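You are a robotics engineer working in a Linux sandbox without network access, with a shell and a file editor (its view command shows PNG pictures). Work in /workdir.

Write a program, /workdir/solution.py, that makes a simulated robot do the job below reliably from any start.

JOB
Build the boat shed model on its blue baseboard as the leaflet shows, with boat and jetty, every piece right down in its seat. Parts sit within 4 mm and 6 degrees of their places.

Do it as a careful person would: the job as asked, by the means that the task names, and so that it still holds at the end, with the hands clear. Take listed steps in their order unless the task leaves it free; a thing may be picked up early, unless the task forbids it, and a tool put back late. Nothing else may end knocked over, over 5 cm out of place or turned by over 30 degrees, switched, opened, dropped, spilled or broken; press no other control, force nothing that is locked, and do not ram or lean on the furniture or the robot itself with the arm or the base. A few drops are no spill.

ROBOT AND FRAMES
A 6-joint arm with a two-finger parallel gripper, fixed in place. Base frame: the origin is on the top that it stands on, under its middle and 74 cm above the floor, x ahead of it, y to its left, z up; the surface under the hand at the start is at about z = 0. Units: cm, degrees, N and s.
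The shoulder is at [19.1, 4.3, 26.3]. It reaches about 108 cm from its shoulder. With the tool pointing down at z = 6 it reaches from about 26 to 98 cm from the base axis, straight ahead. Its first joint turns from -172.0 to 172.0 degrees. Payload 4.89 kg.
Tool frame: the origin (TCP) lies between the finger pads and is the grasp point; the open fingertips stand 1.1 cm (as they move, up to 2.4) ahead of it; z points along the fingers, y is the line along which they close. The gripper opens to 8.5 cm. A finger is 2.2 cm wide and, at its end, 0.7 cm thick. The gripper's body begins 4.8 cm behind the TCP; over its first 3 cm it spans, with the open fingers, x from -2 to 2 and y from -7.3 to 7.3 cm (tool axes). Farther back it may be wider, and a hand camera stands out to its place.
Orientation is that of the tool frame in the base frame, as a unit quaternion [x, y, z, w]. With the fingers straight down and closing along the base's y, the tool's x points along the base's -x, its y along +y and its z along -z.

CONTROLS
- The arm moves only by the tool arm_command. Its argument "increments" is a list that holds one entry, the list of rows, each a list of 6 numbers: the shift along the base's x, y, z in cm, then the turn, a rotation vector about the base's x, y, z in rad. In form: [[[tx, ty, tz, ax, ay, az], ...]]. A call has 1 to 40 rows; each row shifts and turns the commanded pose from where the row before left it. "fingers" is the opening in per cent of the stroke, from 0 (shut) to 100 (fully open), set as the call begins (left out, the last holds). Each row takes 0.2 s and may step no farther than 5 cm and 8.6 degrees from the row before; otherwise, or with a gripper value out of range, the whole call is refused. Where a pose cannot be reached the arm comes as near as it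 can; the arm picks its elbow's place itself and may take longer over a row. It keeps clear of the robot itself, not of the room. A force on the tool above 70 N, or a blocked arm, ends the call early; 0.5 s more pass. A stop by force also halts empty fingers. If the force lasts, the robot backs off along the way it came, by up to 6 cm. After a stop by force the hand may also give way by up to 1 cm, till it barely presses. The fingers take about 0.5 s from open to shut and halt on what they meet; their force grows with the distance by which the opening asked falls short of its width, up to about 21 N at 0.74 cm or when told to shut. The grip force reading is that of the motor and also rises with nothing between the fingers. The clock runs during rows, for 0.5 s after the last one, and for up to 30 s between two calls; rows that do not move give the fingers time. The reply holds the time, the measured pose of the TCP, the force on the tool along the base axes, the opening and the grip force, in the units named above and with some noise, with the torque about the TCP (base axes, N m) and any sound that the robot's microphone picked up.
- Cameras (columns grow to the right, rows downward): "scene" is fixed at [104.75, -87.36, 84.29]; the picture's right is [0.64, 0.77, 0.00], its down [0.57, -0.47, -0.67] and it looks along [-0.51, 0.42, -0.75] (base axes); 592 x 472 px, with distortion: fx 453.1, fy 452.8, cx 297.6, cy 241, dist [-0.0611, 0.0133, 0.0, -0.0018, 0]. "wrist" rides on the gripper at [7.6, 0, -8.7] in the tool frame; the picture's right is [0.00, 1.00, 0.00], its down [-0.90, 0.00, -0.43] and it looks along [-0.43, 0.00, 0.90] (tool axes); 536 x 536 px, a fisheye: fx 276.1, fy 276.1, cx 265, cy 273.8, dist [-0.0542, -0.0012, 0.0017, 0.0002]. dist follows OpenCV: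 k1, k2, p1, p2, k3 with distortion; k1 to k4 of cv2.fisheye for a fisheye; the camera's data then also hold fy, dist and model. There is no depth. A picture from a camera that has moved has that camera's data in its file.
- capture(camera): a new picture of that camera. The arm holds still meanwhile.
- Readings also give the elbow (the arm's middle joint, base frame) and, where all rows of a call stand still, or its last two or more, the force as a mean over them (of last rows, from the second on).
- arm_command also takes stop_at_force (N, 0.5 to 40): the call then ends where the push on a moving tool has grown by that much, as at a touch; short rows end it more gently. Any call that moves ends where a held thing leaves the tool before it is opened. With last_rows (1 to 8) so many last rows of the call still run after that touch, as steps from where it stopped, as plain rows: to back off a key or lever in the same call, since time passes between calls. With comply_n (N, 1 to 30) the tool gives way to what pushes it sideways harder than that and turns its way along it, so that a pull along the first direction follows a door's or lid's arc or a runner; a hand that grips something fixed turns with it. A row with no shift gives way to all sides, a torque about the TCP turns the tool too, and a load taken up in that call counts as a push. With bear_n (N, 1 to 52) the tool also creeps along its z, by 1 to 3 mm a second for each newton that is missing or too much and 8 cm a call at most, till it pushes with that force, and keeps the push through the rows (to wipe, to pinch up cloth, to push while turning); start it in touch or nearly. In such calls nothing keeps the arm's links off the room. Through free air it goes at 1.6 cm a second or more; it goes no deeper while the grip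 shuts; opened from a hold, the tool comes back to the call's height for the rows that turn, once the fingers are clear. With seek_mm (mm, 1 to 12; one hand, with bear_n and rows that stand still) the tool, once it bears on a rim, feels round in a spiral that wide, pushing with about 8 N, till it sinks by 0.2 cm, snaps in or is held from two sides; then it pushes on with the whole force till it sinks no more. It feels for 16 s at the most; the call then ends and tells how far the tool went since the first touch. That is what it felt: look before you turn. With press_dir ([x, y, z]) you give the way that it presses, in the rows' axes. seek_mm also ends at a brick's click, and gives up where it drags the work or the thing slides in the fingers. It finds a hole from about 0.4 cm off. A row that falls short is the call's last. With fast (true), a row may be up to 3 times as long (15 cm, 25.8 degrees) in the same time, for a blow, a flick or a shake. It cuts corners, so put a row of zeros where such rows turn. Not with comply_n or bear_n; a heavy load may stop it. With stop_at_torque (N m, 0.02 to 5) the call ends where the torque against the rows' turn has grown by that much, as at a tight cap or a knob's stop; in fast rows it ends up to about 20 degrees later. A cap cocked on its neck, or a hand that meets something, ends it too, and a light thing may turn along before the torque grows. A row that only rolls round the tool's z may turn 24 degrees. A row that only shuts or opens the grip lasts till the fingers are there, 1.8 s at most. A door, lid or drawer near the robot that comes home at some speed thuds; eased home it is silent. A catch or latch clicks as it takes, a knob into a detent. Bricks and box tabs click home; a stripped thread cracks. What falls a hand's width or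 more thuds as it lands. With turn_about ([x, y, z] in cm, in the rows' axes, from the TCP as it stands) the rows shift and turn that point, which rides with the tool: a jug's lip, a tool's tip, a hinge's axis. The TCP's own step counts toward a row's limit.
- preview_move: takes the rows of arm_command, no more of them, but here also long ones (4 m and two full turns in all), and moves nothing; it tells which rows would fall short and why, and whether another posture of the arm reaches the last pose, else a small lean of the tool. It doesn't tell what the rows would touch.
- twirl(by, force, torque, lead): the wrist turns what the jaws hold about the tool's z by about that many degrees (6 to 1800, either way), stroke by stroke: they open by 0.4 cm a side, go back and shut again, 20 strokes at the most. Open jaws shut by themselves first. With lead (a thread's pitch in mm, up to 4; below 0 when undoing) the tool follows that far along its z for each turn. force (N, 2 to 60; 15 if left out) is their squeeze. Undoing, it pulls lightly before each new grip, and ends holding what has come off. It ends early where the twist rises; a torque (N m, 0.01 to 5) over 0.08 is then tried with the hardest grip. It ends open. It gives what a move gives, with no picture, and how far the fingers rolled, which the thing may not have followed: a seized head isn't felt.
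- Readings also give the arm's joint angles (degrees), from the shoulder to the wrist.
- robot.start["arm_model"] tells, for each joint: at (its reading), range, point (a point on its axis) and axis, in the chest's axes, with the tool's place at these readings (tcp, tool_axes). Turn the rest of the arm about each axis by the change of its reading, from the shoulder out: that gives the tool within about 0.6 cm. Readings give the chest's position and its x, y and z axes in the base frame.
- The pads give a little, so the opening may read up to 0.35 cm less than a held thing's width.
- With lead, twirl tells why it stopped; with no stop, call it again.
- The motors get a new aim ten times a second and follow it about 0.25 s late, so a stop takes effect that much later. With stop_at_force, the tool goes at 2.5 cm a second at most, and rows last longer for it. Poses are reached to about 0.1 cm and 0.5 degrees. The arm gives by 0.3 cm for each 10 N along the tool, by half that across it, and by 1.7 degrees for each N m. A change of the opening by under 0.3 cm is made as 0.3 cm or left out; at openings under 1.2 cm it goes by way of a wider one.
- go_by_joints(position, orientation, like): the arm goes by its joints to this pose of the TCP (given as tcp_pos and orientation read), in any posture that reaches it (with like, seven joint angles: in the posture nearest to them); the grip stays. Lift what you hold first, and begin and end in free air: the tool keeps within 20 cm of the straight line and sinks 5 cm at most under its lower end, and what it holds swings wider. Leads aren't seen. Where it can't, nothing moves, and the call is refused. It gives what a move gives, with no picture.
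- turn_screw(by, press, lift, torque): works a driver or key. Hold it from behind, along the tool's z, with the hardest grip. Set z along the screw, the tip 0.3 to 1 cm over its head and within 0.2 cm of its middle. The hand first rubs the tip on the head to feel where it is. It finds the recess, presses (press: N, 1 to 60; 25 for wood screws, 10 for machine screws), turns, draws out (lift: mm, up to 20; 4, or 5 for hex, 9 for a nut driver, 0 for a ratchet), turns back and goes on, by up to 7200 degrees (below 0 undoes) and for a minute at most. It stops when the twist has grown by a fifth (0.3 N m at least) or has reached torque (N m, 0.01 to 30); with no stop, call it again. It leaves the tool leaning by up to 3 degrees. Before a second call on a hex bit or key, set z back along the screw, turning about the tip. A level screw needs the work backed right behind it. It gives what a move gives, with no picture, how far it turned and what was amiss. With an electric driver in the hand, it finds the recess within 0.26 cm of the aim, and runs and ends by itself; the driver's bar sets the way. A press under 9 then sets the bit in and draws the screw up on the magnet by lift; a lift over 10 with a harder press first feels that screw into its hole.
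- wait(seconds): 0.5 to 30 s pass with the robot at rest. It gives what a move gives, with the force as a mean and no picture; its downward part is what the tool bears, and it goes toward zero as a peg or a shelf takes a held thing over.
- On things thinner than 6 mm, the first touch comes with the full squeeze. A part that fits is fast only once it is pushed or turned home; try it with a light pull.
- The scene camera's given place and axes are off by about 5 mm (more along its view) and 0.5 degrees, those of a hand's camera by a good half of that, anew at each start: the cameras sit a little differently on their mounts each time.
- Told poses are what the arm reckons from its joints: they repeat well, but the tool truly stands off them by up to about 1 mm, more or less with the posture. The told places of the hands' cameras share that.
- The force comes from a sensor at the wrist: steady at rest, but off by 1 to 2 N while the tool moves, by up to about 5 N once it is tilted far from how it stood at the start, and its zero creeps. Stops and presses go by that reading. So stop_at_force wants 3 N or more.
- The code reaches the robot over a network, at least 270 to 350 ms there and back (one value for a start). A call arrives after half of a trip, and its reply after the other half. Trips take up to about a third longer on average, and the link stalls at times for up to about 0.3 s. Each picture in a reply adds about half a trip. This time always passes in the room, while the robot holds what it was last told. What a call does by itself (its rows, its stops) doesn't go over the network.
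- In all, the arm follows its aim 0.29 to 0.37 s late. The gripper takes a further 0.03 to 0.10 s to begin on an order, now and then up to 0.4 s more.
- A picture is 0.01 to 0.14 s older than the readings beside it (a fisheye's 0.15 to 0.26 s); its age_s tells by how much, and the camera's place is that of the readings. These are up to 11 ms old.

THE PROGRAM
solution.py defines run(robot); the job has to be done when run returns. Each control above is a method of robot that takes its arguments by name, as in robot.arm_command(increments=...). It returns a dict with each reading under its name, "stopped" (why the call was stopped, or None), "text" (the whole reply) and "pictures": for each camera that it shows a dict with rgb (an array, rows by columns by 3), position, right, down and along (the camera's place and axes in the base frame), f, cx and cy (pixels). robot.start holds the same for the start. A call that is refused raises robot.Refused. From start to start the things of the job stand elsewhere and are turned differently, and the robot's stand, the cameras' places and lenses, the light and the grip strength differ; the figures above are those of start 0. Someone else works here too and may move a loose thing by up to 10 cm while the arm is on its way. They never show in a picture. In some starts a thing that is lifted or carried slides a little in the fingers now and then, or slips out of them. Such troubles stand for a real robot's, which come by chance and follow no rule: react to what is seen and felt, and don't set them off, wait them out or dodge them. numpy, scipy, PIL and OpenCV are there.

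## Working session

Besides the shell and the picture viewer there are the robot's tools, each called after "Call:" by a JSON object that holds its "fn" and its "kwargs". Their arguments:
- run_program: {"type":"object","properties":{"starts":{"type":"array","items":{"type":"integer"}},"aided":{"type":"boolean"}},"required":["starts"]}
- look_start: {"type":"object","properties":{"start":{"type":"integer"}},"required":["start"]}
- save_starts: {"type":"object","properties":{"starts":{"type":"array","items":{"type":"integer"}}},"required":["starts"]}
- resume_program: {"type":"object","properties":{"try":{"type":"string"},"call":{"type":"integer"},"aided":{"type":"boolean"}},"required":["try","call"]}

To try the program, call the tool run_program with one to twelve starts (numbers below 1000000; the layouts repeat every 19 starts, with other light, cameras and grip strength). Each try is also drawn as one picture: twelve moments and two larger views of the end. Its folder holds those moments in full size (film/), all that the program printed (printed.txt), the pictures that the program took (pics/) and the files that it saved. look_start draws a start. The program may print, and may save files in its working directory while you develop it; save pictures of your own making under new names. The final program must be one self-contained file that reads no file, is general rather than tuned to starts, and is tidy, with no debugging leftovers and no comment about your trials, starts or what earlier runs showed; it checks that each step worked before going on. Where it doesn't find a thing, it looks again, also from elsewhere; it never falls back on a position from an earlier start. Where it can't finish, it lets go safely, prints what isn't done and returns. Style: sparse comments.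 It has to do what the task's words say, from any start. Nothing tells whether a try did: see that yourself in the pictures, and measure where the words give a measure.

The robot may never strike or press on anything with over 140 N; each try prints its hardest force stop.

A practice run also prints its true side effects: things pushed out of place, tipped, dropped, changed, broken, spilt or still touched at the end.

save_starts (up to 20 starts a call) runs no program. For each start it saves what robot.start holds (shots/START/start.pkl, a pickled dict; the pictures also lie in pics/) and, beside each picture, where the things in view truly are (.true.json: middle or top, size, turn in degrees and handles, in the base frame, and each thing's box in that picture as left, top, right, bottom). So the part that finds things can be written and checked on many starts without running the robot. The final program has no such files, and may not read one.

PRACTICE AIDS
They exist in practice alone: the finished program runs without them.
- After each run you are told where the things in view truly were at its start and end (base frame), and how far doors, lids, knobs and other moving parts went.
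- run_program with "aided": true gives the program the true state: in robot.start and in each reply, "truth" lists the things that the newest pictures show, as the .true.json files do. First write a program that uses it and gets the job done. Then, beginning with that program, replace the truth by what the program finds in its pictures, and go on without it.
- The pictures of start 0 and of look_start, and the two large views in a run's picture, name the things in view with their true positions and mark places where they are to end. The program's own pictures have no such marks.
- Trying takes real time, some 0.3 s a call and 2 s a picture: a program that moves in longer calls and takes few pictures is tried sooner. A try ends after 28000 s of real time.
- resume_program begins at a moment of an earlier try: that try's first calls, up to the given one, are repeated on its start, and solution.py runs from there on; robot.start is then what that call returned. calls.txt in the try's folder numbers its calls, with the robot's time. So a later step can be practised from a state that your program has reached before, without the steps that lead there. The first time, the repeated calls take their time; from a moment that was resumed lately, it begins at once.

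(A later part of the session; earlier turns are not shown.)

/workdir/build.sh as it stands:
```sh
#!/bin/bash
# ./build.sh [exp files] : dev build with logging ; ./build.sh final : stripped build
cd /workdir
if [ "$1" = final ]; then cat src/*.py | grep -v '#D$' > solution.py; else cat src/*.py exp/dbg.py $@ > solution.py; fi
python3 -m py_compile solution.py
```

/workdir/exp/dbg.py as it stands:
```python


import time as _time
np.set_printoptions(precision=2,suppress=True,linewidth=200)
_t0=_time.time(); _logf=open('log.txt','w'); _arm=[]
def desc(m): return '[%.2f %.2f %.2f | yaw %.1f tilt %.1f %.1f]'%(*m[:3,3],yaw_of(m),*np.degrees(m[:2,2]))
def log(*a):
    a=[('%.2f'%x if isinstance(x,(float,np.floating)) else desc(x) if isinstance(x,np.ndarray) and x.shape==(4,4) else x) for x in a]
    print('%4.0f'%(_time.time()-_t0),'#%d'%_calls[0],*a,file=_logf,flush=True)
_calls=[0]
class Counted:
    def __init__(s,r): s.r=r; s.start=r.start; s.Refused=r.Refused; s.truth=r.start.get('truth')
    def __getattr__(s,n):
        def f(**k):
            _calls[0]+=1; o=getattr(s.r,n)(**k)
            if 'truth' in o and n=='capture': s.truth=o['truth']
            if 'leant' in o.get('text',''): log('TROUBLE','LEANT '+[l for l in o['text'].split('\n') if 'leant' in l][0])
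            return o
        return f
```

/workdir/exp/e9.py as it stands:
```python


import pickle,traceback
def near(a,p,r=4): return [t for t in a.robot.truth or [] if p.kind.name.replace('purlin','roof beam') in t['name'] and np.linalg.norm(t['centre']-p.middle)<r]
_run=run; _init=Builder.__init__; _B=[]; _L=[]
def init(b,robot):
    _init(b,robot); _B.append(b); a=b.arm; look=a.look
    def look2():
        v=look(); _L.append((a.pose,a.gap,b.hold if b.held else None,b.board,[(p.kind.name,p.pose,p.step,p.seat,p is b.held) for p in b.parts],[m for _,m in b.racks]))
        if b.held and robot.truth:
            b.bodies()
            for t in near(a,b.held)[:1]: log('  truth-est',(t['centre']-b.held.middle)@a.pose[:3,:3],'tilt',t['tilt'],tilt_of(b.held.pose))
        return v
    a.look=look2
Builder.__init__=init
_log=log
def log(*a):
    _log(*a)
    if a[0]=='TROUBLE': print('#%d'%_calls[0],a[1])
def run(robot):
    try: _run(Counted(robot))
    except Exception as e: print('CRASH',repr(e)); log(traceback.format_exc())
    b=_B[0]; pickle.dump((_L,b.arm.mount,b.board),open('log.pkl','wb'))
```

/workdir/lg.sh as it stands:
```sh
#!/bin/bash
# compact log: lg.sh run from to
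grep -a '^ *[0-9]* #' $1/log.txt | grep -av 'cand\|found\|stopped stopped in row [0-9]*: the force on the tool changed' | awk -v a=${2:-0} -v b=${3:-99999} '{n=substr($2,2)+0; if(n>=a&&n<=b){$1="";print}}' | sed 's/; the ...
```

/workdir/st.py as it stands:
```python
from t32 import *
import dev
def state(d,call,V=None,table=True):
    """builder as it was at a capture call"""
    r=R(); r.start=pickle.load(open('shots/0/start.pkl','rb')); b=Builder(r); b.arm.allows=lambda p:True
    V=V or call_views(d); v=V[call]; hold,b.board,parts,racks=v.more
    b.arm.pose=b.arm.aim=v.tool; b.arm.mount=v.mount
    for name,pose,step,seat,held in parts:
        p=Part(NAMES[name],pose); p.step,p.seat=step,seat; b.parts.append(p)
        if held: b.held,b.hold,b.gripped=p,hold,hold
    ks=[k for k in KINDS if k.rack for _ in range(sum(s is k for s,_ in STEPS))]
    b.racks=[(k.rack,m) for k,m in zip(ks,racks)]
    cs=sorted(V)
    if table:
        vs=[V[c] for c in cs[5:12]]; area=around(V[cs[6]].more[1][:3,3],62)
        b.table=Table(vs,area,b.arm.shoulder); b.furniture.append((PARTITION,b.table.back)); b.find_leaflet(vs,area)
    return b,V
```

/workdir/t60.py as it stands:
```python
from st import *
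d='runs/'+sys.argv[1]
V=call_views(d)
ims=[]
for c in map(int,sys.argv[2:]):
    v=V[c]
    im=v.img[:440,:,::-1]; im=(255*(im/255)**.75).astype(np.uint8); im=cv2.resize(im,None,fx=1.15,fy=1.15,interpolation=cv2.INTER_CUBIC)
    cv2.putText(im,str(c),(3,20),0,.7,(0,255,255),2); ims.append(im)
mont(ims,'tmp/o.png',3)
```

```bash
cd /workdir; cut -c1-130 runs/036_start131/log.txt | grep -v truth | head -60 | awk '{print substr($0,1,125)}' | uniq -f1 -c | head -40
```

```text
      1  318 #1 plan jetty ((0, 0, 3.4), 0, 36, 0, 0) 5.40 False
      1  318 #2 preview would fall short: row 1, 2, 3 (row 1: the arm would meet the robot's body; short by 2.0 cm and 0.0 degrees; a
      1  318 #3 preview would fall short: row 1, 2, 3 (row 1: the arm would meet the robot's body; short by 2.0 cm and 0.0 degrees; a
      1  319 #4 preview would fall short: row 1, 2, 3 (row 1: the arm would meet the robot's body; short by 2.0 cm and 0.0 degrees; a
      1  319 #5 preview would fall short: row 1, 2, 3 (row 1: the arm would meet the robot's body; short by 2.0 cm and 0.0 degrees; a
      1  320 #6 preview would fall short: row 1, 2, 3 (row 1: the arm would meet the robot's body; short by 2.0 cm and 0.0 degrees; a
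      1  320 #7 preview would fall short: row 1, 2, 3 (row 1: the arm would meet the robot's body; short by 2.0 cm and 0.0 degrees; a
      1  320 #8 preview would fall short: row 1, 2, 3 (row 1: the arm would meet the robot's body; short by 2.0 cm and 0.0 degrees; a
      1  321 #9 preview would fall short: row 1, 2, 3 (row 1: the arm would meet the robot's body; short by 2.0 cm and 0.0 degrees; a
      1  321 #10 preview would fall short: row 1, 2, 3 (row 1: the arm would meet the robot's body; short by 2.0 cm and 0.0 degrees; 
      1  321 #11 preview would fall short: row 1, 2, 3 (row 1: the arm would meet the robot's body; short by 2.0 cm and 0.0 degrees; 
      1  322 #12 preview would fall short: row 1, 2, 3 (row 1: the arm would meet the robot's body; short by 2.0 cm and 0.0 degrees; 
      1  322 #13 preview would fall short: row 1, 2, 3 (row 1: the arm would meet the robot's body; short by 2.0 cm and 0.0 degrees; 
      1  323 #14 preview would fall short: row 1, 2, 3 (row 1: the arm would meet the robot's body; short by 2.0 cm and 0.0 degrees; 
      1  323 #15 preview would fall short: row 1, 2, 3 (row 1: the arm would meet the robot's body; short by 2.0 cm and 0.0 degrees; 
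      1  324 #16 preview would fall short: row 1, 2, 3 (row 1: the arm would meet the robot's body; short by 2.0 cm and 0.0 degrees; 
      1  324 #17 preview would fall short: row 1, 2, 3, 4, 5 (row 1: the arm would meet the robot's body; short by 3.1 cm and 0.0 deg
      1  324 #18 preview would fall short: row 1, 2, 3 (row 1: the arm would meet the robot's body; short by 2.0 cm and 0.0 degrees; 
      1  325 #19 preview would fall short: row 1, 2, 3 (row 1: the arm would meet the robot's body; short by 2.0 cm and 0.0 degrees; 
      1  325 #20 preview would fall short: row 1, 2, 3 (row 1: the arm would meet the robot's body; short by 2.0 cm and 0.0 degrees; 
      1  326 #21 preview would fall short: row 1, 2, 3, 4, 5, 6, 7, 8, 23, 24 (row 1: the arm would meet the robot's body; short by 3
      1  326 #22 preview would fall short: row 1, 2, 3 (row 1: the arm would meet the robot's body; short by 2.0 cm and 0.0 degrees; 
      1  327 #23 preview would fall short: row 1, 2, 3, 4, 5, 21 (row 1: the arm would meet the robot's body; short by 3.1 cm and 0.0
      1  328 #24 preview would fall short: row 1, 2, 3 (row 1: the arm would meet the robot's body; short by 2.0 cm and 0.0 degrees; 
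      1  329 #25 preview would fall short: row 1, 2, 3 (row 1: the arm would meet the robot's body; short by 2.0 cm and 0.0 degrees; 
      1  329 #26 preview would fall short: row 1, 2, 3 (row 1: the arm would meet the robot's body; short by 2.0 cm and 0.0 degrees; 
      1  329 #27 preview would fall short: row 1, 2, 3 (row 1: the arm would meet the robot's body; short by 2.0 cm and 0.0 degrees; 
      1  330 #28 preview would fall short: row 1, 2, 3, 4, 5, 20, 21 (row 1: the arm would meet the robot's body; short by 3.1 cm and
      1  330 #29 preview would fall short: row 1, 2, 3 (row 1: the arm would meet the robot's body; short by 2.0 cm and 0.0 degrees; 
      1  331 #30 preview would fall short: row 1, 2, 3, 4, 5, 25, 26, 27 (row 1: the arm would meet the robot's body; short by 3.1 cm
      1  331 #31 preview would fall short: row 1, 2, 3 (row 1: the arm would meet the robot's body; short by 2.0 cm and 0.0 degrees; 
      1  335 #34 refit jetty [0.01 -0.03 0.04 | yaw -0.1 tilt -0.0 0.1] 0.96 261 [1.   0.93 0.99 0.91 1.   0.94]
      1  335 #34   cand jetty [18.49 -60.13 6.49 | yaw 58.7 tilt 49.6 -28.7] 0.96 261 [1.   0.93] 0.60 1.34
      1  339 #37 gripped 3.18 [-1.8 -1.1 -0.3] [-0.11 0.05 -0.01 | yaw 0.2 tilt 0.1 -0.4]
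      1  342 #39   measured [-0.09 -0.03  0.03 -0.   -0.09  0.05] 0.97 232
      1  342 #39   measured [-0.09 -0.03  0.03 -0.   -0.09  0.04] 0.97 232
      1  343 #39 places [(np.float64(0.6), 0), (np.float64(0.4), 0), (np.float64(1.0), 0), (np.float64(1.6), 0), (np.float64(1.2), 0)
      1  350 #42   hold [-0.04  0.05  0.03  0.06  0.08 -0.07] 0.95 232 [0.89 0.86 0.85]
      1  350 #42   hold [-0.04  0.05  0.03  0.06  0.09 -0.07] 0.95 232 [0.89 0.86 0.85]
      1  350 #42   measured [-0.    0.    0.    0.05  0.   -0.04] 0.95 231
```

```bash
cd /workdir; ./build.sh exp/e9.py
```

```text
(no output)
```

Call:
{"fn": "run_program", "kwargs": {"starts": [126,136,137,138,139,140,141,142,143,144,145,146], "aided": true}}

```text
start 126: the program ran to its end; ended at 1551 s after 699 calls; force stops 0; side effects: none; picture: runs/037_start126/film.png
truly, at the start (base frame, cm): boat shed baseboard middle [37.0, -51.2, 1.9], turned 124.0 degrees; model post middle [52.6, -75.0, 6.2], turned 135.0 degrees; model post middle [49.2, -71.7, 6.2], turned 135.0 degrees; model post middle [45.9, -68.4, 6.2], turned 135.0 degrees; model post middle [56.0, -71.6, 6.2], turned 135.0 degrees; model post middle [52.6, -68.3, 6.2], turned 135.0 degrees; model post middle [49.3, -65.0, 6.2], turned 135.0 degrees; model window wall middle [65.8, -55.1, 4.7], turned 135.0 degrees; model window wall middle [62.2, -58.7, 4.7], turned 135.0 degrees; model door wall middle [58.7, -62.2, 4.7], turned 135.0 degrees; model rowing boat middle [65.6, -76.8, 1.2], turned -142.0 degrees; model jetty middle [80.4, -75.3, 1.9], turned -104.0 degrees; model wall beam middle [52.5, -34.7, 0.6], turned 135.0 degrees; model wall beam middle [46.7, -34.7, 0.6], turned 138.0 degrees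; model roof truss middle [19.5, -35.0, 3.8], turned 135.0 degrees; model roof truss middle [15.6, -31.1, 3.8], turned 135.0 degrees
truly, at the end (base frame, cm): boat shed baseboard middle [37.0, -51.2, 1.9], turned 124.0 degrees; model post middle [34.4, -40.9, 6.8], turned 124.0 degrees; model post middle [45.5, -57.6, 6.8], turned 34.0 degrees; model post middle [29.9, -55.9, 6.8], turned 124.0 degrees; model post middle [39.9, -49.2, 6.8], turned -146.0 degrees; model post middle [24.4, -47.6, 6.8], turned 124.0 degrees; model window wall middle [27.2, -51.8, 6.0], turned 124.0 degrees; model window wall middle [32.7, -60.1, 6.0], turned 124.0 degrees; model door wall middle [40.5, -60.9, 6.0], turned 34.0 degrees; model rowing boat middle [33.0, -49.7, 4.2], turned 123.0 degrees; model jetty middle [39.7, -41.9, 2.9], turned -56.0 degrees; model wall beam middle [39.9, -49.3, 11.1], turned 124.0 degrees; model wall beam middle [29.9, -56.0, 11.1], turned 124.0 degrees; model roof truss middle [40.5, -60.9, 15.0], turned 124.0 degrees; model roof truss middle [35.0, -52.6, 15.0], turned 124.0 degrees; model roof truss middle [29.4, -44.3, 15.0], turned 124.0 degrees
#319 the beam slipped out of the fingers
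The boat shed is built.

start 136: the program ran to its end; ended at 665 s after 259 calls; force stops 0; side effects: none; picture: runs/037_start136/film.png
truly, at the start (base frame, cm): boat shed baseboard middle [31.8, -49.3, 1.9], turned 133.0 degrees; model post middle [52.5, -75.0, 6.2], turned 135.0 degrees; model post middle [49.2, -71.7, 6.2], turned 135.0 degrees; model post middle [45.9, -68.4, 6.2], turned 135.0 degrees; model post middle [55.9, -71.6, 6.2], turned 135.0 degrees; model post middle [52.6, -68.3, 6.2], turned 135.0 degrees; model post middle [49.3, -65.0, 6.2], turned 135.0 degrees; model window wall middle [65.8, -55.2, 4.7], turned 135.0 degrees; model window wall middle [62.2, -58.7, 4.7], turned 135.0 degrees; model door wall middle [58.7, -62.2, 4.7], turned 135.0 degrees; model rowing boat middle [60.8, -81.5, 1.2], turned -171.0 degrees; model jetty middle [79.0, -71.5, 1.9], turned 0.0 degrees; model wall beam middle [44.5, -41.9, 0.6], turned 130.0 degrees; model wall beam middle [47.9, -37.0, 0.6], turned 136.0 degrees; model roof truss middle [19.4, -35.0, 3.8], turned 135.0 degrees; model roof truss middle [15.6, -31.1, 3.8], turned 135.0 degrees
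truly, at the end (base frame, cm): boat shed baseboard middle [31.8, -49.3, 1.9], turned 133.0 degrees; model post middle [51.8, -74.2, 6.2], turned 135.0 degrees; model post middle [49.2, -71.7, 6.2], turned 135.0 degrees; model post middle [45.9, -68.4, 6.2], turned 135.0 degrees; model post middle [55.9, -71.6, 6.2], turned 135.0 degrees; model post middle [52.6, -68.3, 6.2], turned 135.0 degrees; model post middle [49.3, -65.0, 6.2], turned 135.0 degrees; model window wall middle [65.8, -55.2, 4.7], turned 135.0 degrees; model window wall middle [62.2, -58.7, 4.7], turned 135.0 degrees; model door wall middle [58.7, -62.2, 4.7], turned 135.0 degrees; model rowing boat middle [62.8, -79.8, 1.2], turned -176.0 degrees; model jetty middle [32.9, -39.7, 2.9], turned -47.0 degrees; model wall beam middle [44.5, -41.9, 0.6], turned 130.0 degrees; model wall beam middle [47.9, -37.0, 0.6], turned 136.0 degrees; model roof truss middle [19.4, -35.0, 3.8], turned 135.0 degrees; model roof truss middle [15.6, -31.1, 3.8], turned 135.0 degrees
#87 the boat slipped out of the fingers
Stopped: no boat was found.
Not in place: boat (1), door wall (1), window wall (2), post (6), beam (2), truss (3), purlin (3)

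start 137: the program ran to its end; ended at 1249 s after 570 calls; force stops 0; side effects: none; picture: runs/037_start137/film.png
truly, at the start (base frame, cm): boat shed baseboard middle [35.3, -51.2, 1.9], turned 131.0 degrees; model post middle [52.6, -75.0, 6.2], turned 135.0 degrees; model post middle [49.2, -71.7, 6.2], turned 135.0 degrees; model post middle [45.9, -68.4, 6.2], turned 135.0 degrees; model post middle [56.0, -71.6, 6.2], turned 135.0 degrees; model post middle [52.6, -68.3, 6.2], turned 135.0 degrees; model post middle [49.3, -65.0, 6.2], turned 135.0 degrees; model window wall middle [65.8, -55.1, 4.7], turned 135.0 degrees; model window wall middle [62.2, -58.7, 4.7], turned 135.0 degrees; model door wall middle [58.7, -62.2, 4.7], turned 135.0 degrees; model rowing boat middle [63.3, -79.8, 1.2], turned 19.0 degrees; model jetty middle [80.6, -68.7, 1.9], turned -42.0 degrees; model wall beam middle [51.1, -34.1, 0.6], turned 133.0 degrees; model wall beam middle [47.2, -37.0, 0.6], turned 137.0 degrees; model roof truss middle [19.5, -35.0, 3.8], turned 135.0 degrees; model roof truss middle [15.6, -31.1, 3.8], turned 135.0 degrees
truly, at the end (base frame, cm): boat shed baseboard middle [35.3, -51.2, 1.9], turned 131.0 degrees; model post middle [31.3, -41.4, 6.8], turned 131.0 degrees; model post middle [44.5, -56.4, 6.8], turned 41.0 degrees; model post middle [28.9, -56.8, 6.8], turned 131.0 degrees; model post middle [37.9, -48.9, 6.8], turned 131.0 degrees; model post middle [35.5, -64.4, 6.8], turned 131.0 degrees; model window wall middle [25.6, -53.1, 6.0], turned 131.0 degrees; model window wall middle [32.2, -60.6, 6.0], turned 131.0 degrees; model door wall middle [40.0, -60.4, 6.0], turned 41.0 degrees; model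 rowing boat middle [31.1, -50.3, 4.2], turned 131.0 degrees; model jetty middle [36.7, -41.7, 2.9], turned -49.0 degrees; model wall beam middle [37.9, -48.9, 11.1], turned 131.0 degrees; model wall beam middle [28.8, -56.9, 11.1], turned 131.0 degrees; model roof truss middle [40.0, -60.4, 15.0], turned 131.0 degrees; model roof truss middle [33.4, -52.9, 15.0], turned 131.0 degrees; model roof truss middle [26.8, -45.4, 15.0], turned 131.0 degrees
The boat shed is built.

start 138: the program ran to its end; ended at 1392 s after 623 calls; force stops 0; side effects: none; picture: runs/037_start138/film.png
truly, at the start (base frame, cm): boat shed baseboard middle [32.2, -48.2, 1.9], turned 132.0 degrees; model post middle [52.5, -75.0, 6.2], turned 135.0 degrees; model post middle [49.2, -71.7, 6.2], turned 135.0 degrees; model post middle [45.9, -68.4, 6.2], turned 135.0 degrees; model post middle [55.9, -71.6, 6.2], turned 135.0 degrees; model post middle [52.6, -68.3, 6.2], turned 135.0 degrees; model post middle [49.3, -65.0, 6.2], turned 135.0 degrees; model window wall middle [65.8, -55.2, 4.7], turned 135.0 degrees; model window wall middle [62.2, -58.7, 4.7], turned 135.0 degrees; model door wall middle [58.7, -62.2, 4.7], turned 135.0 degrees; model rowing boat middle [60.6, -87.6, 1.2], turned -148.0 degrees; model jetty middle [77.3, -65.2, 1.9], turned 59.0 degrees; model wall beam middle [56.5, -41.1, 0.6], turned 136.0 degrees; model wall beam middle [49.7, -41.4, 0.6], turned 129.0 degrees; model roof truss middle [19.4, -35.0, 3.8], turned 135.0 degrees; model roof truss middle [15.6, -31.1, 3.8], turned 135.0 degrees
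truly, at the end (base frame, cm): boat shed baseboard middle [32.2, -48.2, 1.9], turned 132.0 degrees; model post middle [28.0, -38.4, 6.8], turned 132.0 degrees; model post middle [41.5, -53.2, 6.8], turned 42.0 degrees; model post middle [25.9, -53.9, 6.8], turned 132.0 degrees; model post middle [34.7, -45.8, 6.8], turned 132.0 degrees; model post middle [19.1, -46.5, 6.8], turned -48.0 degrees; model post middle [32.6, -61.3, 6.8], turned 132.0 degrees; model window wall middle [22.5, -50.2, 6.0], turned 132.0 degrees; model window wall middle [29.2, -57.6, 6.0], turned 132.0 degrees; model door wall middle [37.1, -57.2, 6.0], turned 42.0 degrees; model rowing boat middle [28.0, -47.3, 4.2], turned 132.0 degrees; model jetty middle [33.4, -38.6, 2.9], turned -48.0 degrees; model wall beam middle [25.9, -53.9, 11.1], turned 133.0 degrees; model wall beam middle [34.7, -45.9, 11.1], turned 132.0 degrees; model roof truss middle [37.1, -57.2, 15.0], turned 132.0 degrees; model roof truss middle [30.3, -49.8, 15.0], turned 132.0 degrees
#85 the beam is not where it was
#127 the boat had to be pushed nearer
The boat shed is built.

start 139: the program ran to its end; ended at 1200 s after 567 calls; force stops 0; side effects: none; picture: runs/037_start139/film.png
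truly, at the start (base frame, cm): boat shed baseboard middle [38.0, -50.8, 1.9], turned 131.0 degrees; model post middle [52.6, -75.0, 6.2], turned 135.0 degrees; model post middle [49.2, -71.7, 6.2], turned 135.0 degrees; model post middle [45.9, -68.4, 6.2], turned 135.0 degrees; model post middle [56.0, -71.6, 6.2], turned 135.0 degrees; model post middle [52.6, -68.3, 6.2], turned 135.0 degrees; model post middle [49.3, -65.0, 6.2], turned 135.0 degrees; model window wall middle [65.8, -55.1, 4.7], turned 135.0 degrees; model window wall middle [62.2, -58.7, 4.7], turned 135.0 degrees; model door wall middle [58.7, -62.2, 4.7], turned 135.0 degrees; model rowing boat middle [49.9, -84.6, 1.2], turned -29.0 degrees; model jetty middle [70.4, -71.6, 1.9], turned -131.0 degrees; model wall beam middle [48.8, -38.4, 0.6], turned 129.0 degrees; model wall beam middle [46.7, -24.6, 0.6], turned 136.0 degrees; model roof truss middle [19.5, -35.0, 3.8], turned 135.0 degrees; model roof truss middle [15.6, -31.1, 3.8], turned 135.0 degrees
truly, at the end (base frame, cm): boat shed baseboard middle [38.0, -50.8, 1.9], turned 131.0 degrees; model post middle [34.1, -40.9, 6.8], turned 131.0 degrees; model post middle [47.2, -56.1, 6.8], turned 41.0 degrees; model post middle [31.5, -56.3, 6.8], turned 131.0 degrees; model post middle [40.6, -48.5, 6.8], turned -139.0 degrees; model post middle [25.0, -48.8, 6.8], turned -49.0 degrees; model post middle [38.1, -63.9, 6.8], turned 131.0 degrees; model window wall middle [28.3, -52.6, 6.0], turned 131.0 degrees; model window wall middle [34.8, -60.2, 6.0], turned 131.0 degrees; model door wall middle [42.6, -60.0, 6.0], turned 41.0 degrees; model rowing boat middle [33.9, -49.8, 4.2], turned 131.0 degrees; model jetty middle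 [39.5, -41.3, 2.9], turned 131.0 degrees; model wall beam middle [31.5, -56.4, 11.1], turned 131.0 degrees; model wall beam middle [40.6, -48.5, 11.1], turned 131.0 degrees; model roof truss middle [42.6, -60.0, 15.0], turned 131.0 degrees; model roof truss middle [36.1, -52.4, 15.0], turned 131.0 degrees
The boat shed is built.

start 140: the program ran to its end; ended at 1448 s after 654 calls; force stops 0; side effects: none; picture: runs/037_start140/film.png
truly, at the start (base frame, cm): boat shed baseboard middle [34.1, -50.4, 1.9], turned 140.0 degrees; model post middle [52.5, -75.0, 6.2], turned 135.0 degrees; model post middle [49.2, -71.7, 6.2], turned 135.0 degrees; model post middle [45.9, -68.4, 6.2], turned 135.0 degrees; model post middle [55.9, -71.6, 6.2], turned 135.0 degrees; model post middle [52.6, -68.3, 6.2], turned 135.0 degrees; model post middle [49.3, -65.0, 6.2], turned 135.0 degrees; model window wall middle [65.8, -55.2, 4.7], turned 135.0 degrees; model window wall middle [62.2, -58.7, 4.7], turned 135.0 degrees; model door wall middle [58.7, -62.2, 4.7], turned 135.0 degrees; model rowing boat middle [60.9, -88.6, 1.2], turned -120.0 degrees; model jetty middle [79.3, -74.5, 1.9], turned 111.0 degrees; model wall beam middle [65.5, -45.6, 0.6], turned -36.0 degrees; model wall beam middle [44.1, -36.5, 0.6], turned -36.0 degrees; model roof truss middle [19.4, -35.0, 3.8], turned 135.0 degrees; model roof truss middle [15.6, -31.1, 3.8], turned 135.0 degrees
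truly, at the end (base frame, cm): boat shed baseboard middle [34.1, -50.4, 1.9], turned 140.0 degrees; model post middle [28.7, -41.3, 6.8], turned 140.0 degrees; model post middle [44.0, -54.1, 6.8], turned 50.0 degrees; model post middle [28.7, -56.9, 6.8], turned 140.0 degrees; model post middle [36.4, -47.7, 6.8], turned -130.0 degrees; model post middle [21.0, -50.5, 6.8], turned -40.0 degrees; model post middle [36.3, -63.3, 6.8], turned 141.0 degrees; model window wall middle [24.8, -53.7, 6.0], turned 140.0 degrees; model window wall middle [32.5, -60.1, 6.0], turned 140.0 degrees; model door wall middle [40.1, -58.7, 6.0], turned 50.0 degrees; model rowing boat middle [29.8, -50.1, 4.2], turned 140.0 degrees; model jetty middle [34.1, -40.7, 2.9], turned 140.0 degrees; model wall beam middle [36.4, -47.7, 11.1], turned -40.0 degrees; model wall beam middle [28.7, -57.0, 11.1], turned -40.0 degrees; model roof truss middle [40.2, -58.7, 15.0], turned 140.0 degrees; model roof truss middle [32.5, -52.3, 15.0], turned 140.0 degrees
#143 the boat had to be pushed nearer
The boat shed is built.

start 141: the program ran to its end; ended at 1459 s after 691 calls; force stops 0; side effects: none; picture: runs/037_start141/film.png
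truly, at the start (base frame, cm): boat shed baseboard middle [34.6, -49.6, 1.9], turned 130.0 degrees; model post middle [52.6, -75.0, 6.2], turned 135.0 degrees; model post middle [49.2, -71.7, 6.2], turned 135.0 degrees; model post middle [45.9, -68.4, 6.2], turned 135.0 degrees; model post middle [56.0, -71.6, 6.2], turned 135.0 degrees; model post middle [52.6, -68.3, 6.2], turned 135.0 degrees; model post middle [49.3, -65.0, 6.2], turned 135.0 degrees; model window wall middle [65.8, -55.1, 4.7], turned 135.0 degrees; model window wall middle [62.2, -58.7, 4.7], turned 135.0 degrees; model door wall middle [58.7, -62.2, 4.7], turned 135.0 degrees; model rowing boat middle [35.1, -83.6, 1.2], turned -113.0 degrees; model jetty middle [72.6, -67.7, 1.9], turned -180.0 degrees; model wall beam middle [49.0, -30.1, 0.6], turned 133.0 degrees; model wall beam middle [46.0, -36.9, 0.6], turned 140.0 degrees; model roof truss middle [19.5, -35.0, 3.8], turned 135.0 degrees; model roof truss middle [15.6, -31.1, 3.8], turned 135.0 degrees
truly, at the end (base frame, cm): boat shed baseboard middle [34.6, -49.6, 1.9], turned 130.0 degrees; model post middle [30.8, -39.7, 6.8], turned 131.0 degrees; model post middle [43.8, -55.0, 6.8], turned 40.0 degrees; model post middle [28.1, -55.1, 6.8], turned 130.0 degrees; model post middle [37.3, -47.3, 6.8], turned 130.0 degrees; model post middle [21.6, -47.5, 6.8], turned 130.0 degrees; model window wall middle [24.9, -51.3, 6.0], turned 131.0 degrees; model window wall middle [31.4, -58.9, 6.0], turned 130.0 degrees; model door wall middle [39.2, -58.8, 6.0], turned 40.0 degrees; model rowing boat middle [30.5, -48.6, 4.2], turned 130.0 degrees; model jetty middle [36.2, -40.1, 2.9], turned 131.0 degrees; model wall beam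 middle [37.3, -47.3, 11.1], turned 131.0 degrees; model wall beam middle [28.1, -55.2, 11.1], turned 130.0 degrees; model roof truss middle [39.2, -58.9, 15.0], turned 130.0 degrees; model roof truss middle [32.7, -51.3, 15.0], turned 130.0 degrees; model roof truss middle [26.2, -43.6, 15.0], turned 130.0 degrees
#448 the purlin slipped out of the fingers
#487 the purlin slipped out of the fingers
The boat shed is built.

start 142: the program ran to its end; ended at 1203 s after 568 calls; force stops 0; side effects: none; picture: runs/037_start142/film.png
truly, at the start (base frame, cm): boat shed baseboard middle [34.9, -49.8, 1.9], turned 143.0 degrees; model post middle [52.5, -75.0, 6.2], turned 135.0 degrees; model post middle [49.2, -71.7, 6.2], turned 135.0 degrees; model post middle [45.9, -68.4, 6.2], turned 135.0 degrees; model post middle [55.9, -71.6, 6.2], turned 135.0 degrees; model post middle [52.6, -68.3, 6.2], turned 135.0 degrees; model post middle [49.3, -65.0, 6.2], turned 135.0 degrees; model window wall middle [65.8, -55.2, 4.7], turned 135.0 degrees; model window wall middle [62.2, -58.7, 4.7], turned 135.0 degrees; model door wall middle [58.7, -62.2, 4.7], turned 135.0 degrees; model rowing boat middle [70.8, -82.7, 1.2], turned -43.0 degrees; model jetty middle [75.6, -70.7, 1.9], turned 33.0 degrees; model wall beam middle [55.7, -39.0, 0.6], turned 138.0 degrees; model wall beam middle [45.1, -36.5, 0.6], turned 134.0 degrees; model roof truss middle [19.4, -35.0, 3.8], turned 135.0 degrees; model roof truss middle [15.6, -31.1, 3.8], turned 135.0 degrees
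truly, at the end (base frame, cm): boat shed baseboard middle [34.9, -49.8, 1.9], turned 143.0 degrees; model post middle [29.0, -41.0, 6.8], turned 143.0 degrees; model post middle [45.0, -53.0, 6.8], turned 53.0 degrees; model post middle [29.8, -56.6, 6.8], turned 143.0 degrees; model post middle [37.0, -47.0, 6.8], turned -127.0 degrees; model post middle [21.8, -50.6, 6.8], turned 143.0 degrees; model post middle [37.7, -62.6, 6.8], turned 143.0 degrees; model window wall middle [25.7, -53.6, 6.0], turned 143.0 degrees; model window wall middle [33.7, -59.6, 6.0], turned 143.0 degrees; model door wall middle [41.4, -57.8, 6.0], turned 53.0 degrees; model rowing boat middle [30.7, -49.7, 4.2], turned 143.0 degrees; model jetty middle [34.3, -40.1, 2.9], turned -37.0 degrees; model wall beam middle [37.0, -47.0, 11.1], turned 143.0 degrees; model wall beam middle [29.7, -56.6, 11.1], turned 143.0 degrees; model roof truss middle [41.3, -57.8, 15.0], turned 143.0 degrees; model roof truss middle [33.3, -51.8, 15.0], turned 143.0 degrees
The boat shed is built.

start 143: the program ran to its end; ended at 1338 s after 608 calls; force stops 0; side effects: none; picture: runs/037_start143/film.png
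truly, at the start (base frame, cm): boat shed baseboard middle [35.2, -48.4, 1.9], turned 133.0 degrees; model post middle [52.6, -75.0, 6.2], turned 135.0 degrees; model post middle [49.2, -71.7, 6.2], turned 135.0 degrees; model post middle [45.9, -68.4, 6.2], turned 135.0 degrees; model post middle [56.0, -71.6, 6.2], turned 135.0 degrees; model post middle [52.6, -68.3, 6.2], turned 135.0 degrees; model post middle [49.3, -65.0, 6.2], turned 135.0 degrees; model window wall middle [65.8, -55.1, 4.7], turned 135.0 degrees; model window wall middle [62.2, -58.7, 4.7], turned 135.0 degrees; model door wall middle [58.7, -62.2, 4.7], turned 135.0 degrees; model rowing boat middle [61.2, -84.2, 1.2], turned -170.0 degrees; model jetty middle [71.7, -69.7, 1.9], turned 136.0 degrees; model wall beam middle [54.7, -37.6, 0.6], turned 128.0 degrees; model wall beam middle [48.9, -41.5, 0.6], turned 128.0 degrees; model roof truss middle [19.5, -35.0, 3.8], turned 135.0 degrees; model roof truss middle [15.6, -31.1, 3.8], turned 135.0 degrees
truly, at the end (base frame, cm): boat shed baseboard middle [35.2, -48.4, 1.9], turned 133.0 degrees; model post middle [29.0, -54.3, 6.8], turned 133.0 degrees; model post middle [22.1, -47.0, 6.8], turned -137.0 degrees; model post middle [35.9, -61.5, 6.8], turned 133.0 degrees; model window wall middle [25.5, -50.6, 6.0], turned 133.0 degrees; model window wall middle [32.4, -57.9, 6.0], turned 133.0 degrees; model door wall middle [40.2, -57.4, 6.0], turned 44.0 degrees; model rowing boat middle [31.0, -47.7, 4.2], turned 133.0 degrees; model jetty middle [36.3, -38.9, 2.9], turned 133.0 degrees; model wall beam middle [37.7, -46.0, 11.1], turned 133.0 degrees; model wall beam middle [28.9, -54.3, 11.1], turned 133.0 degrees; model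 roof truss middle [40.2, -57.4, 15.0], turned 134.0 degrees; model roof truss middle [33.3, -50.2, 15.0], turned 133.0 degrees; model roof truss middle [26.5, -42.9, 15.0], turned 133.0 degrees; model roof beam middle [33.4, -50.2, 18.0], turned 134.0 degrees; model roof beam middle [36.6, -47.0, 15.2], turned -47.0 degrees
#505 the purlin is not where it was
The boat shed is built.

start 144: the program ran to its end; ended at 1193 s after 571 calls; force stops 0; side effects: none; picture: runs/037_start144/film.png
truly, at the start (base frame, cm): boat shed baseboard middle [32.5, -48.9, 1.9], turned 139.0 degrees; model post middle [52.5, -75.0, 6.2], turned 135.0 degrees; model post middle [49.2, -71.7, 6.2], turned 135.0 degrees; model post middle [45.9, -68.4, 6.2], turned 135.0 degrees; model post middle [55.9, -71.6, 6.2], turned 135.0 degrees; model post middle [52.6, -68.3, 6.2], turned 135.0 degrees; model post middle [49.3, -65.0, 6.2], turned 135.0 degrees; model window wall middle [65.8, -55.2, 4.7], turned 135.0 degrees; model window wall middle [62.2, -58.7, 4.7], turned 135.0 degrees; model door wall middle [58.7, -62.2, 4.7], turned 135.0 degrees; model rowing boat middle [65.5, -84.5, 1.2], turned -62.0 degrees; model jetty middle [75.8, -74.6, 1.9], turned 72.0 degrees; model wall beam middle [50.6, -31.5, 0.6], turned 134.0 degrees; model wall beam middle [45.3, -40.6, 0.6], turned 134.0 degrees; model roof truss middle [19.4, -35.0, 3.8], turned 135.0 degrees; model roof truss middle [15.6, -31.1, 3.8], turned 135.0 degrees
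truly, at the end (base frame, cm): boat shed baseboard middle [32.5, -48.9, 1.9], turned 139.0 degrees; model post middle [27.2, -39.7, 6.8], turned 139.0 degrees; model post middle [42.4, -52.8, 6.8], turned 49.0 degrees; model post middle [26.9, -55.4, 6.8], turned 139.0 degrees; model post middle [34.8, -46.3, 6.8], turned 139.0 degrees; model post middle [19.4, -48.8, 6.8], turned -41.0 degrees; model window wall middle [23.2, -52.1, 6.0], turned 139.0 degrees; model window wall middle [30.7, -58.6, 6.0], turned 139.0 degrees; model door wall middle [38.4, -57.4, 6.0], turned 49.0 degrees; model rowing boat middle [28.3, -48.6, 4.2], turned 139.0 degrees; model jetty middle [32.6, -39.2, 2.9], turned 139.0 degrees; model wall beam middle [34.8, -46.3, 11.1], turned 139.0 degrees; model wall beam middle [26.9, -55.4, 11.1], turned 139.0 degrees; model roof truss middle [38.4, -57.3, 15.0], turned 139.0 degrees; model roof truss middle [30.8, -50.8, 15.0], turned 139.0 degrees; model roof truss middle [23.3, -44.3, 15.0], turned 139.0 degrees
The boat shed is built.

start 145: the program ran to its end; ended at 1255 s after 582 calls; force stops 0; side effects: none; picture: runs/037_start145/film.png
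truly, at the start (base frame, cm): boat shed baseboard middle [37.0, -51.2, 1.9], turned 124.0 degrees; model post middle [52.6, -75.0, 6.2], turned 135.0 degrees; model post middle [49.2, -71.7, 6.2], turned 135.0 degrees; model post middle [45.9, -68.4, 6.2], turned 135.0 degrees; model post middle [56.0, -71.6, 6.2], turned 135.0 degrees; model post middle [52.6, -68.3, 6.2], turned 135.0 degrees; model post middle [49.3, -65.0, 6.2], turned 135.0 degrees; model window wall middle [65.8, -55.1, 4.7], turned 135.0 degrees; model window wall middle [62.2, -58.7, 4.7], turned 135.0 degrees; model door wall middle [58.7, -62.2, 4.7], turned 135.0 degrees; model rowing boat middle [65.6, -76.8, 1.2], turned -142.0 degrees; model jetty middle [80.4, -75.3, 1.9], turned -104.0 degrees; model wall beam middle [52.5, -34.7, 0.6], turned 135.0 degrees; model wall beam middle [46.7, -34.7, 0.6], turned 138.0 degrees; model roof truss middle [19.5, -35.0, 3.8], turned 135.0 degrees; model roof truss middle [15.6, -31.1, 3.8], turned 135.0 degrees
truly, at the end (base frame, cm): boat shed baseboard middle [37.0, -51.2, 1.9], turned 124.0 degrees; model post middle [34.4, -40.9, 6.8], turned 124.0 degrees; model post middle [45.5, -57.5, 6.8], turned 34.0 degrees; model post middle [29.9, -55.9, 6.8], turned 124.0 degrees; model post middle [39.9, -49.2, 6.8], turned -146.0 degrees; model post middle [24.4, -47.6, 6.8], turned 124.0 degrees; model post middle [35.5, -64.2, 6.8], turned 33.0 degrees; model window wall middle [27.2, -51.8, 6.0], turned 124.0 degrees; model window wall middle [32.7, -60.1, 6.0], turned 124.0 degrees; model door wall middle [40.5, -60.9, 6.0], turned 34.0 degrees; model rowing boat middle [33.0, -49.7, 4.2], turned 124.0 degrees; model jetty middle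 [39.7, -41.9, 2.9], turned -56.0 degrees; model wall beam middle [40.0, -49.2, 11.1], turned 124.0 degrees; model wall beam middle [29.9, -55.9, 11.1], turned 124.0 degrees; model roof truss middle [40.5, -60.9, 15.0], turned 124.0 degrees; model roof truss middle [34.9, -52.6, 15.0], turned 124.0 degrees
#444 the purlin is not where it was
The boat shed is built.

start 146: the program ran to its end; ended at 1416 s after 610 calls; force stops 0; side effects: none; picture: runs/037_start146/film.png
truly, at the start (base frame, cm): boat shed baseboard middle [38.8, -50.7, 1.9], turned 132.0 degrees; model post middle [52.6, -75.0, 6.2], turned 135.0 degrees; model post middle [49.2, -71.7, 6.2], turned 135.0 degrees; model post middle [45.9, -68.4, 6.2], turned 135.0 degrees; model post middle [56.0, -71.6, 6.2], turned 135.0 degrees; model post middle [52.6, -68.3, 6.2], turned 135.0 degrees; model post middle [49.3, -65.0, 6.2], turned 135.0 degrees; model window wall middle [65.8, -55.1, 4.7], turned 135.0 degrees; model window wall middle [62.2, -58.7, 4.7], turned 135.0 degrees; model door wall middle [58.7, -62.2, 4.7], turned 135.0 degrees; model rowing boat middle [67.4, -83.2, 1.2], turned 55.0 degrees; model jetty middle [74.4, -69.0, 1.9], turned 124.0 degrees; model wall beam middle [51.0, -34.0, 0.6], turned 129.0 degrees; model wall beam middle [47.1, -37.7, 0.6], turned 135.0 degrees; model roof truss middle [19.5, -35.0, 3.8], turned 135.0 degrees; model roof truss middle [15.6, -31.1, 3.8], turned 135.0 degrees
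truly, at the end (base frame, cm): boat shed baseboard middle [38.8, -50.7, 1.9], turned 132.0 degrees; model post middle [34.8, -40.9, 6.8], turned 132.0 degrees; model post middle [48.1, -55.9, 6.8], turned 42.0 degrees; model post middle [32.5, -56.4, 6.8], turned 132.0 degrees; model post middle [41.5, -48.4, 6.8], turned 132.0 degrees; model post middle [25.8, -48.9, 6.8], turned -48.0 degrees; model post middle [39.1, -63.8, 6.8], turned 131.0 degrees; model window wall middle [29.2, -52.6, 6.0], turned 132.0 degrees; model window wall middle [35.8, -60.1, 6.0], turned 132.0 degrees; model door wall middle [43.6, -59.8, 6.0], turned 42.0 degrees; model rowing boat middle [34.7, -49.8, 4.2], turned 132.0 degrees; model jetty middle [40.3, -41.1, 2.9], turned 132.0 degrees; model wall beam middle [41.5, -48.4, 11.1], turned 132.0 degrees; model wall beam middle [32.5, -56.4, 11.1], turned 132.0 degrees; model roof truss middle [43.6, -59.8, 15.0], turned 132.0 degrees; model roof truss middle [37.0, -52.4, 15.0], turned 132.0 degrees
#87 the boat had to be pushed nearer
#110 the boat slipped out of the fingers
#476 the purlin is not where it was
The boat shed is built.
```

```bash
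cd /workdir; ./lg.sh runs/037_start136 0 260 190 | grep -i "boat\|TROUBLE\|lead\|forgot\|gripped\|measured\|found post" | cut -c1-190 | head -60; grep -n capture runs/037_start136/calls.txt | awk -F: '$1>75{printf "%s ",$1}'
```

```text
 #45 gripped 3.20 [-0.2 2.4 1.3] [0.05 -0.02 -0.01 | yaw 0.0 tilt -0.1 -0.0]
 #49 measured [-0. -0. -0. -0.12 -0.01 -0.01] 0.85 219
 #60 gripped 3.20 [-0.8 -0.2 0.6] [0.00 -0.01 -0.01 | yaw 0.1 tilt 0.1 -0.2]
 #77 plan boat ((-0.9, 0, 1.7), 0, 25, 6, 0) 6.00 False
 #80 refit boat [0.08 -0.01 0.01 | yaw 0.1 tilt 0.0 -0.0] 0.94 304 [0.9 0.93 0.96 0.99 0.97 0.89]
 #83 gripped 3.84 [-1. 1.4 1.2] [0.00 0.04 0.01 | yaw 0.2 tilt 0.0 -0.1]
 #85 measured [-0.06 -0. 0.06 -5.47 -0.06 -0.77] 0.88 271
 #85 measured [-0.06 -0. 0.06 -5.49 -0.07 -0.77] 0.88 271
 #87 TROUBLE the boat slipped out of the fingers
 #99 forgot post [52.42 -75.02 0.42 | yaw 44.0 tilt 0.1 0.0] 0.16
 #157 lead boat [5.54 -49.75 6.48 | yaw -126.8 tilt -55.0 -15.2]
76 80 85 90 93 96 99 103 106 109 112 116 119 122 125 128 132 135 138 141 144 147 150 153 157 161 167 170 174 178 182 185 188 191 194 198 201 204 207 210 214 217 220 223 226 229 232 235 239 242 245 249 253 257 
```

```bash
cd /workdir; OMP_NUM_THREADS=1 python3 t60.py runs/037_start136 85 90 93 96 99 132
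```

```text
Traceback (most recent call last):
  File "/workdir/t60.py", line 3, in <module>
    V=call_views(d)
  File "/workdir/dev.py", line 46, in call_views
    vs,board=load_views(d)
             ~~~~~~~~~~^^^
  File "/workdir/dev.py", line 37, in load_views
    log,mount,board=pickle.load(open(d+'/log.pkl','rb'))[:3]
                                ~~~~^^^^^^^^^^^^^^^^^^^
FileNotFoundError: [Errno 2] No such file or directory: 'runs/runs/037_start136/log.pkl'
```

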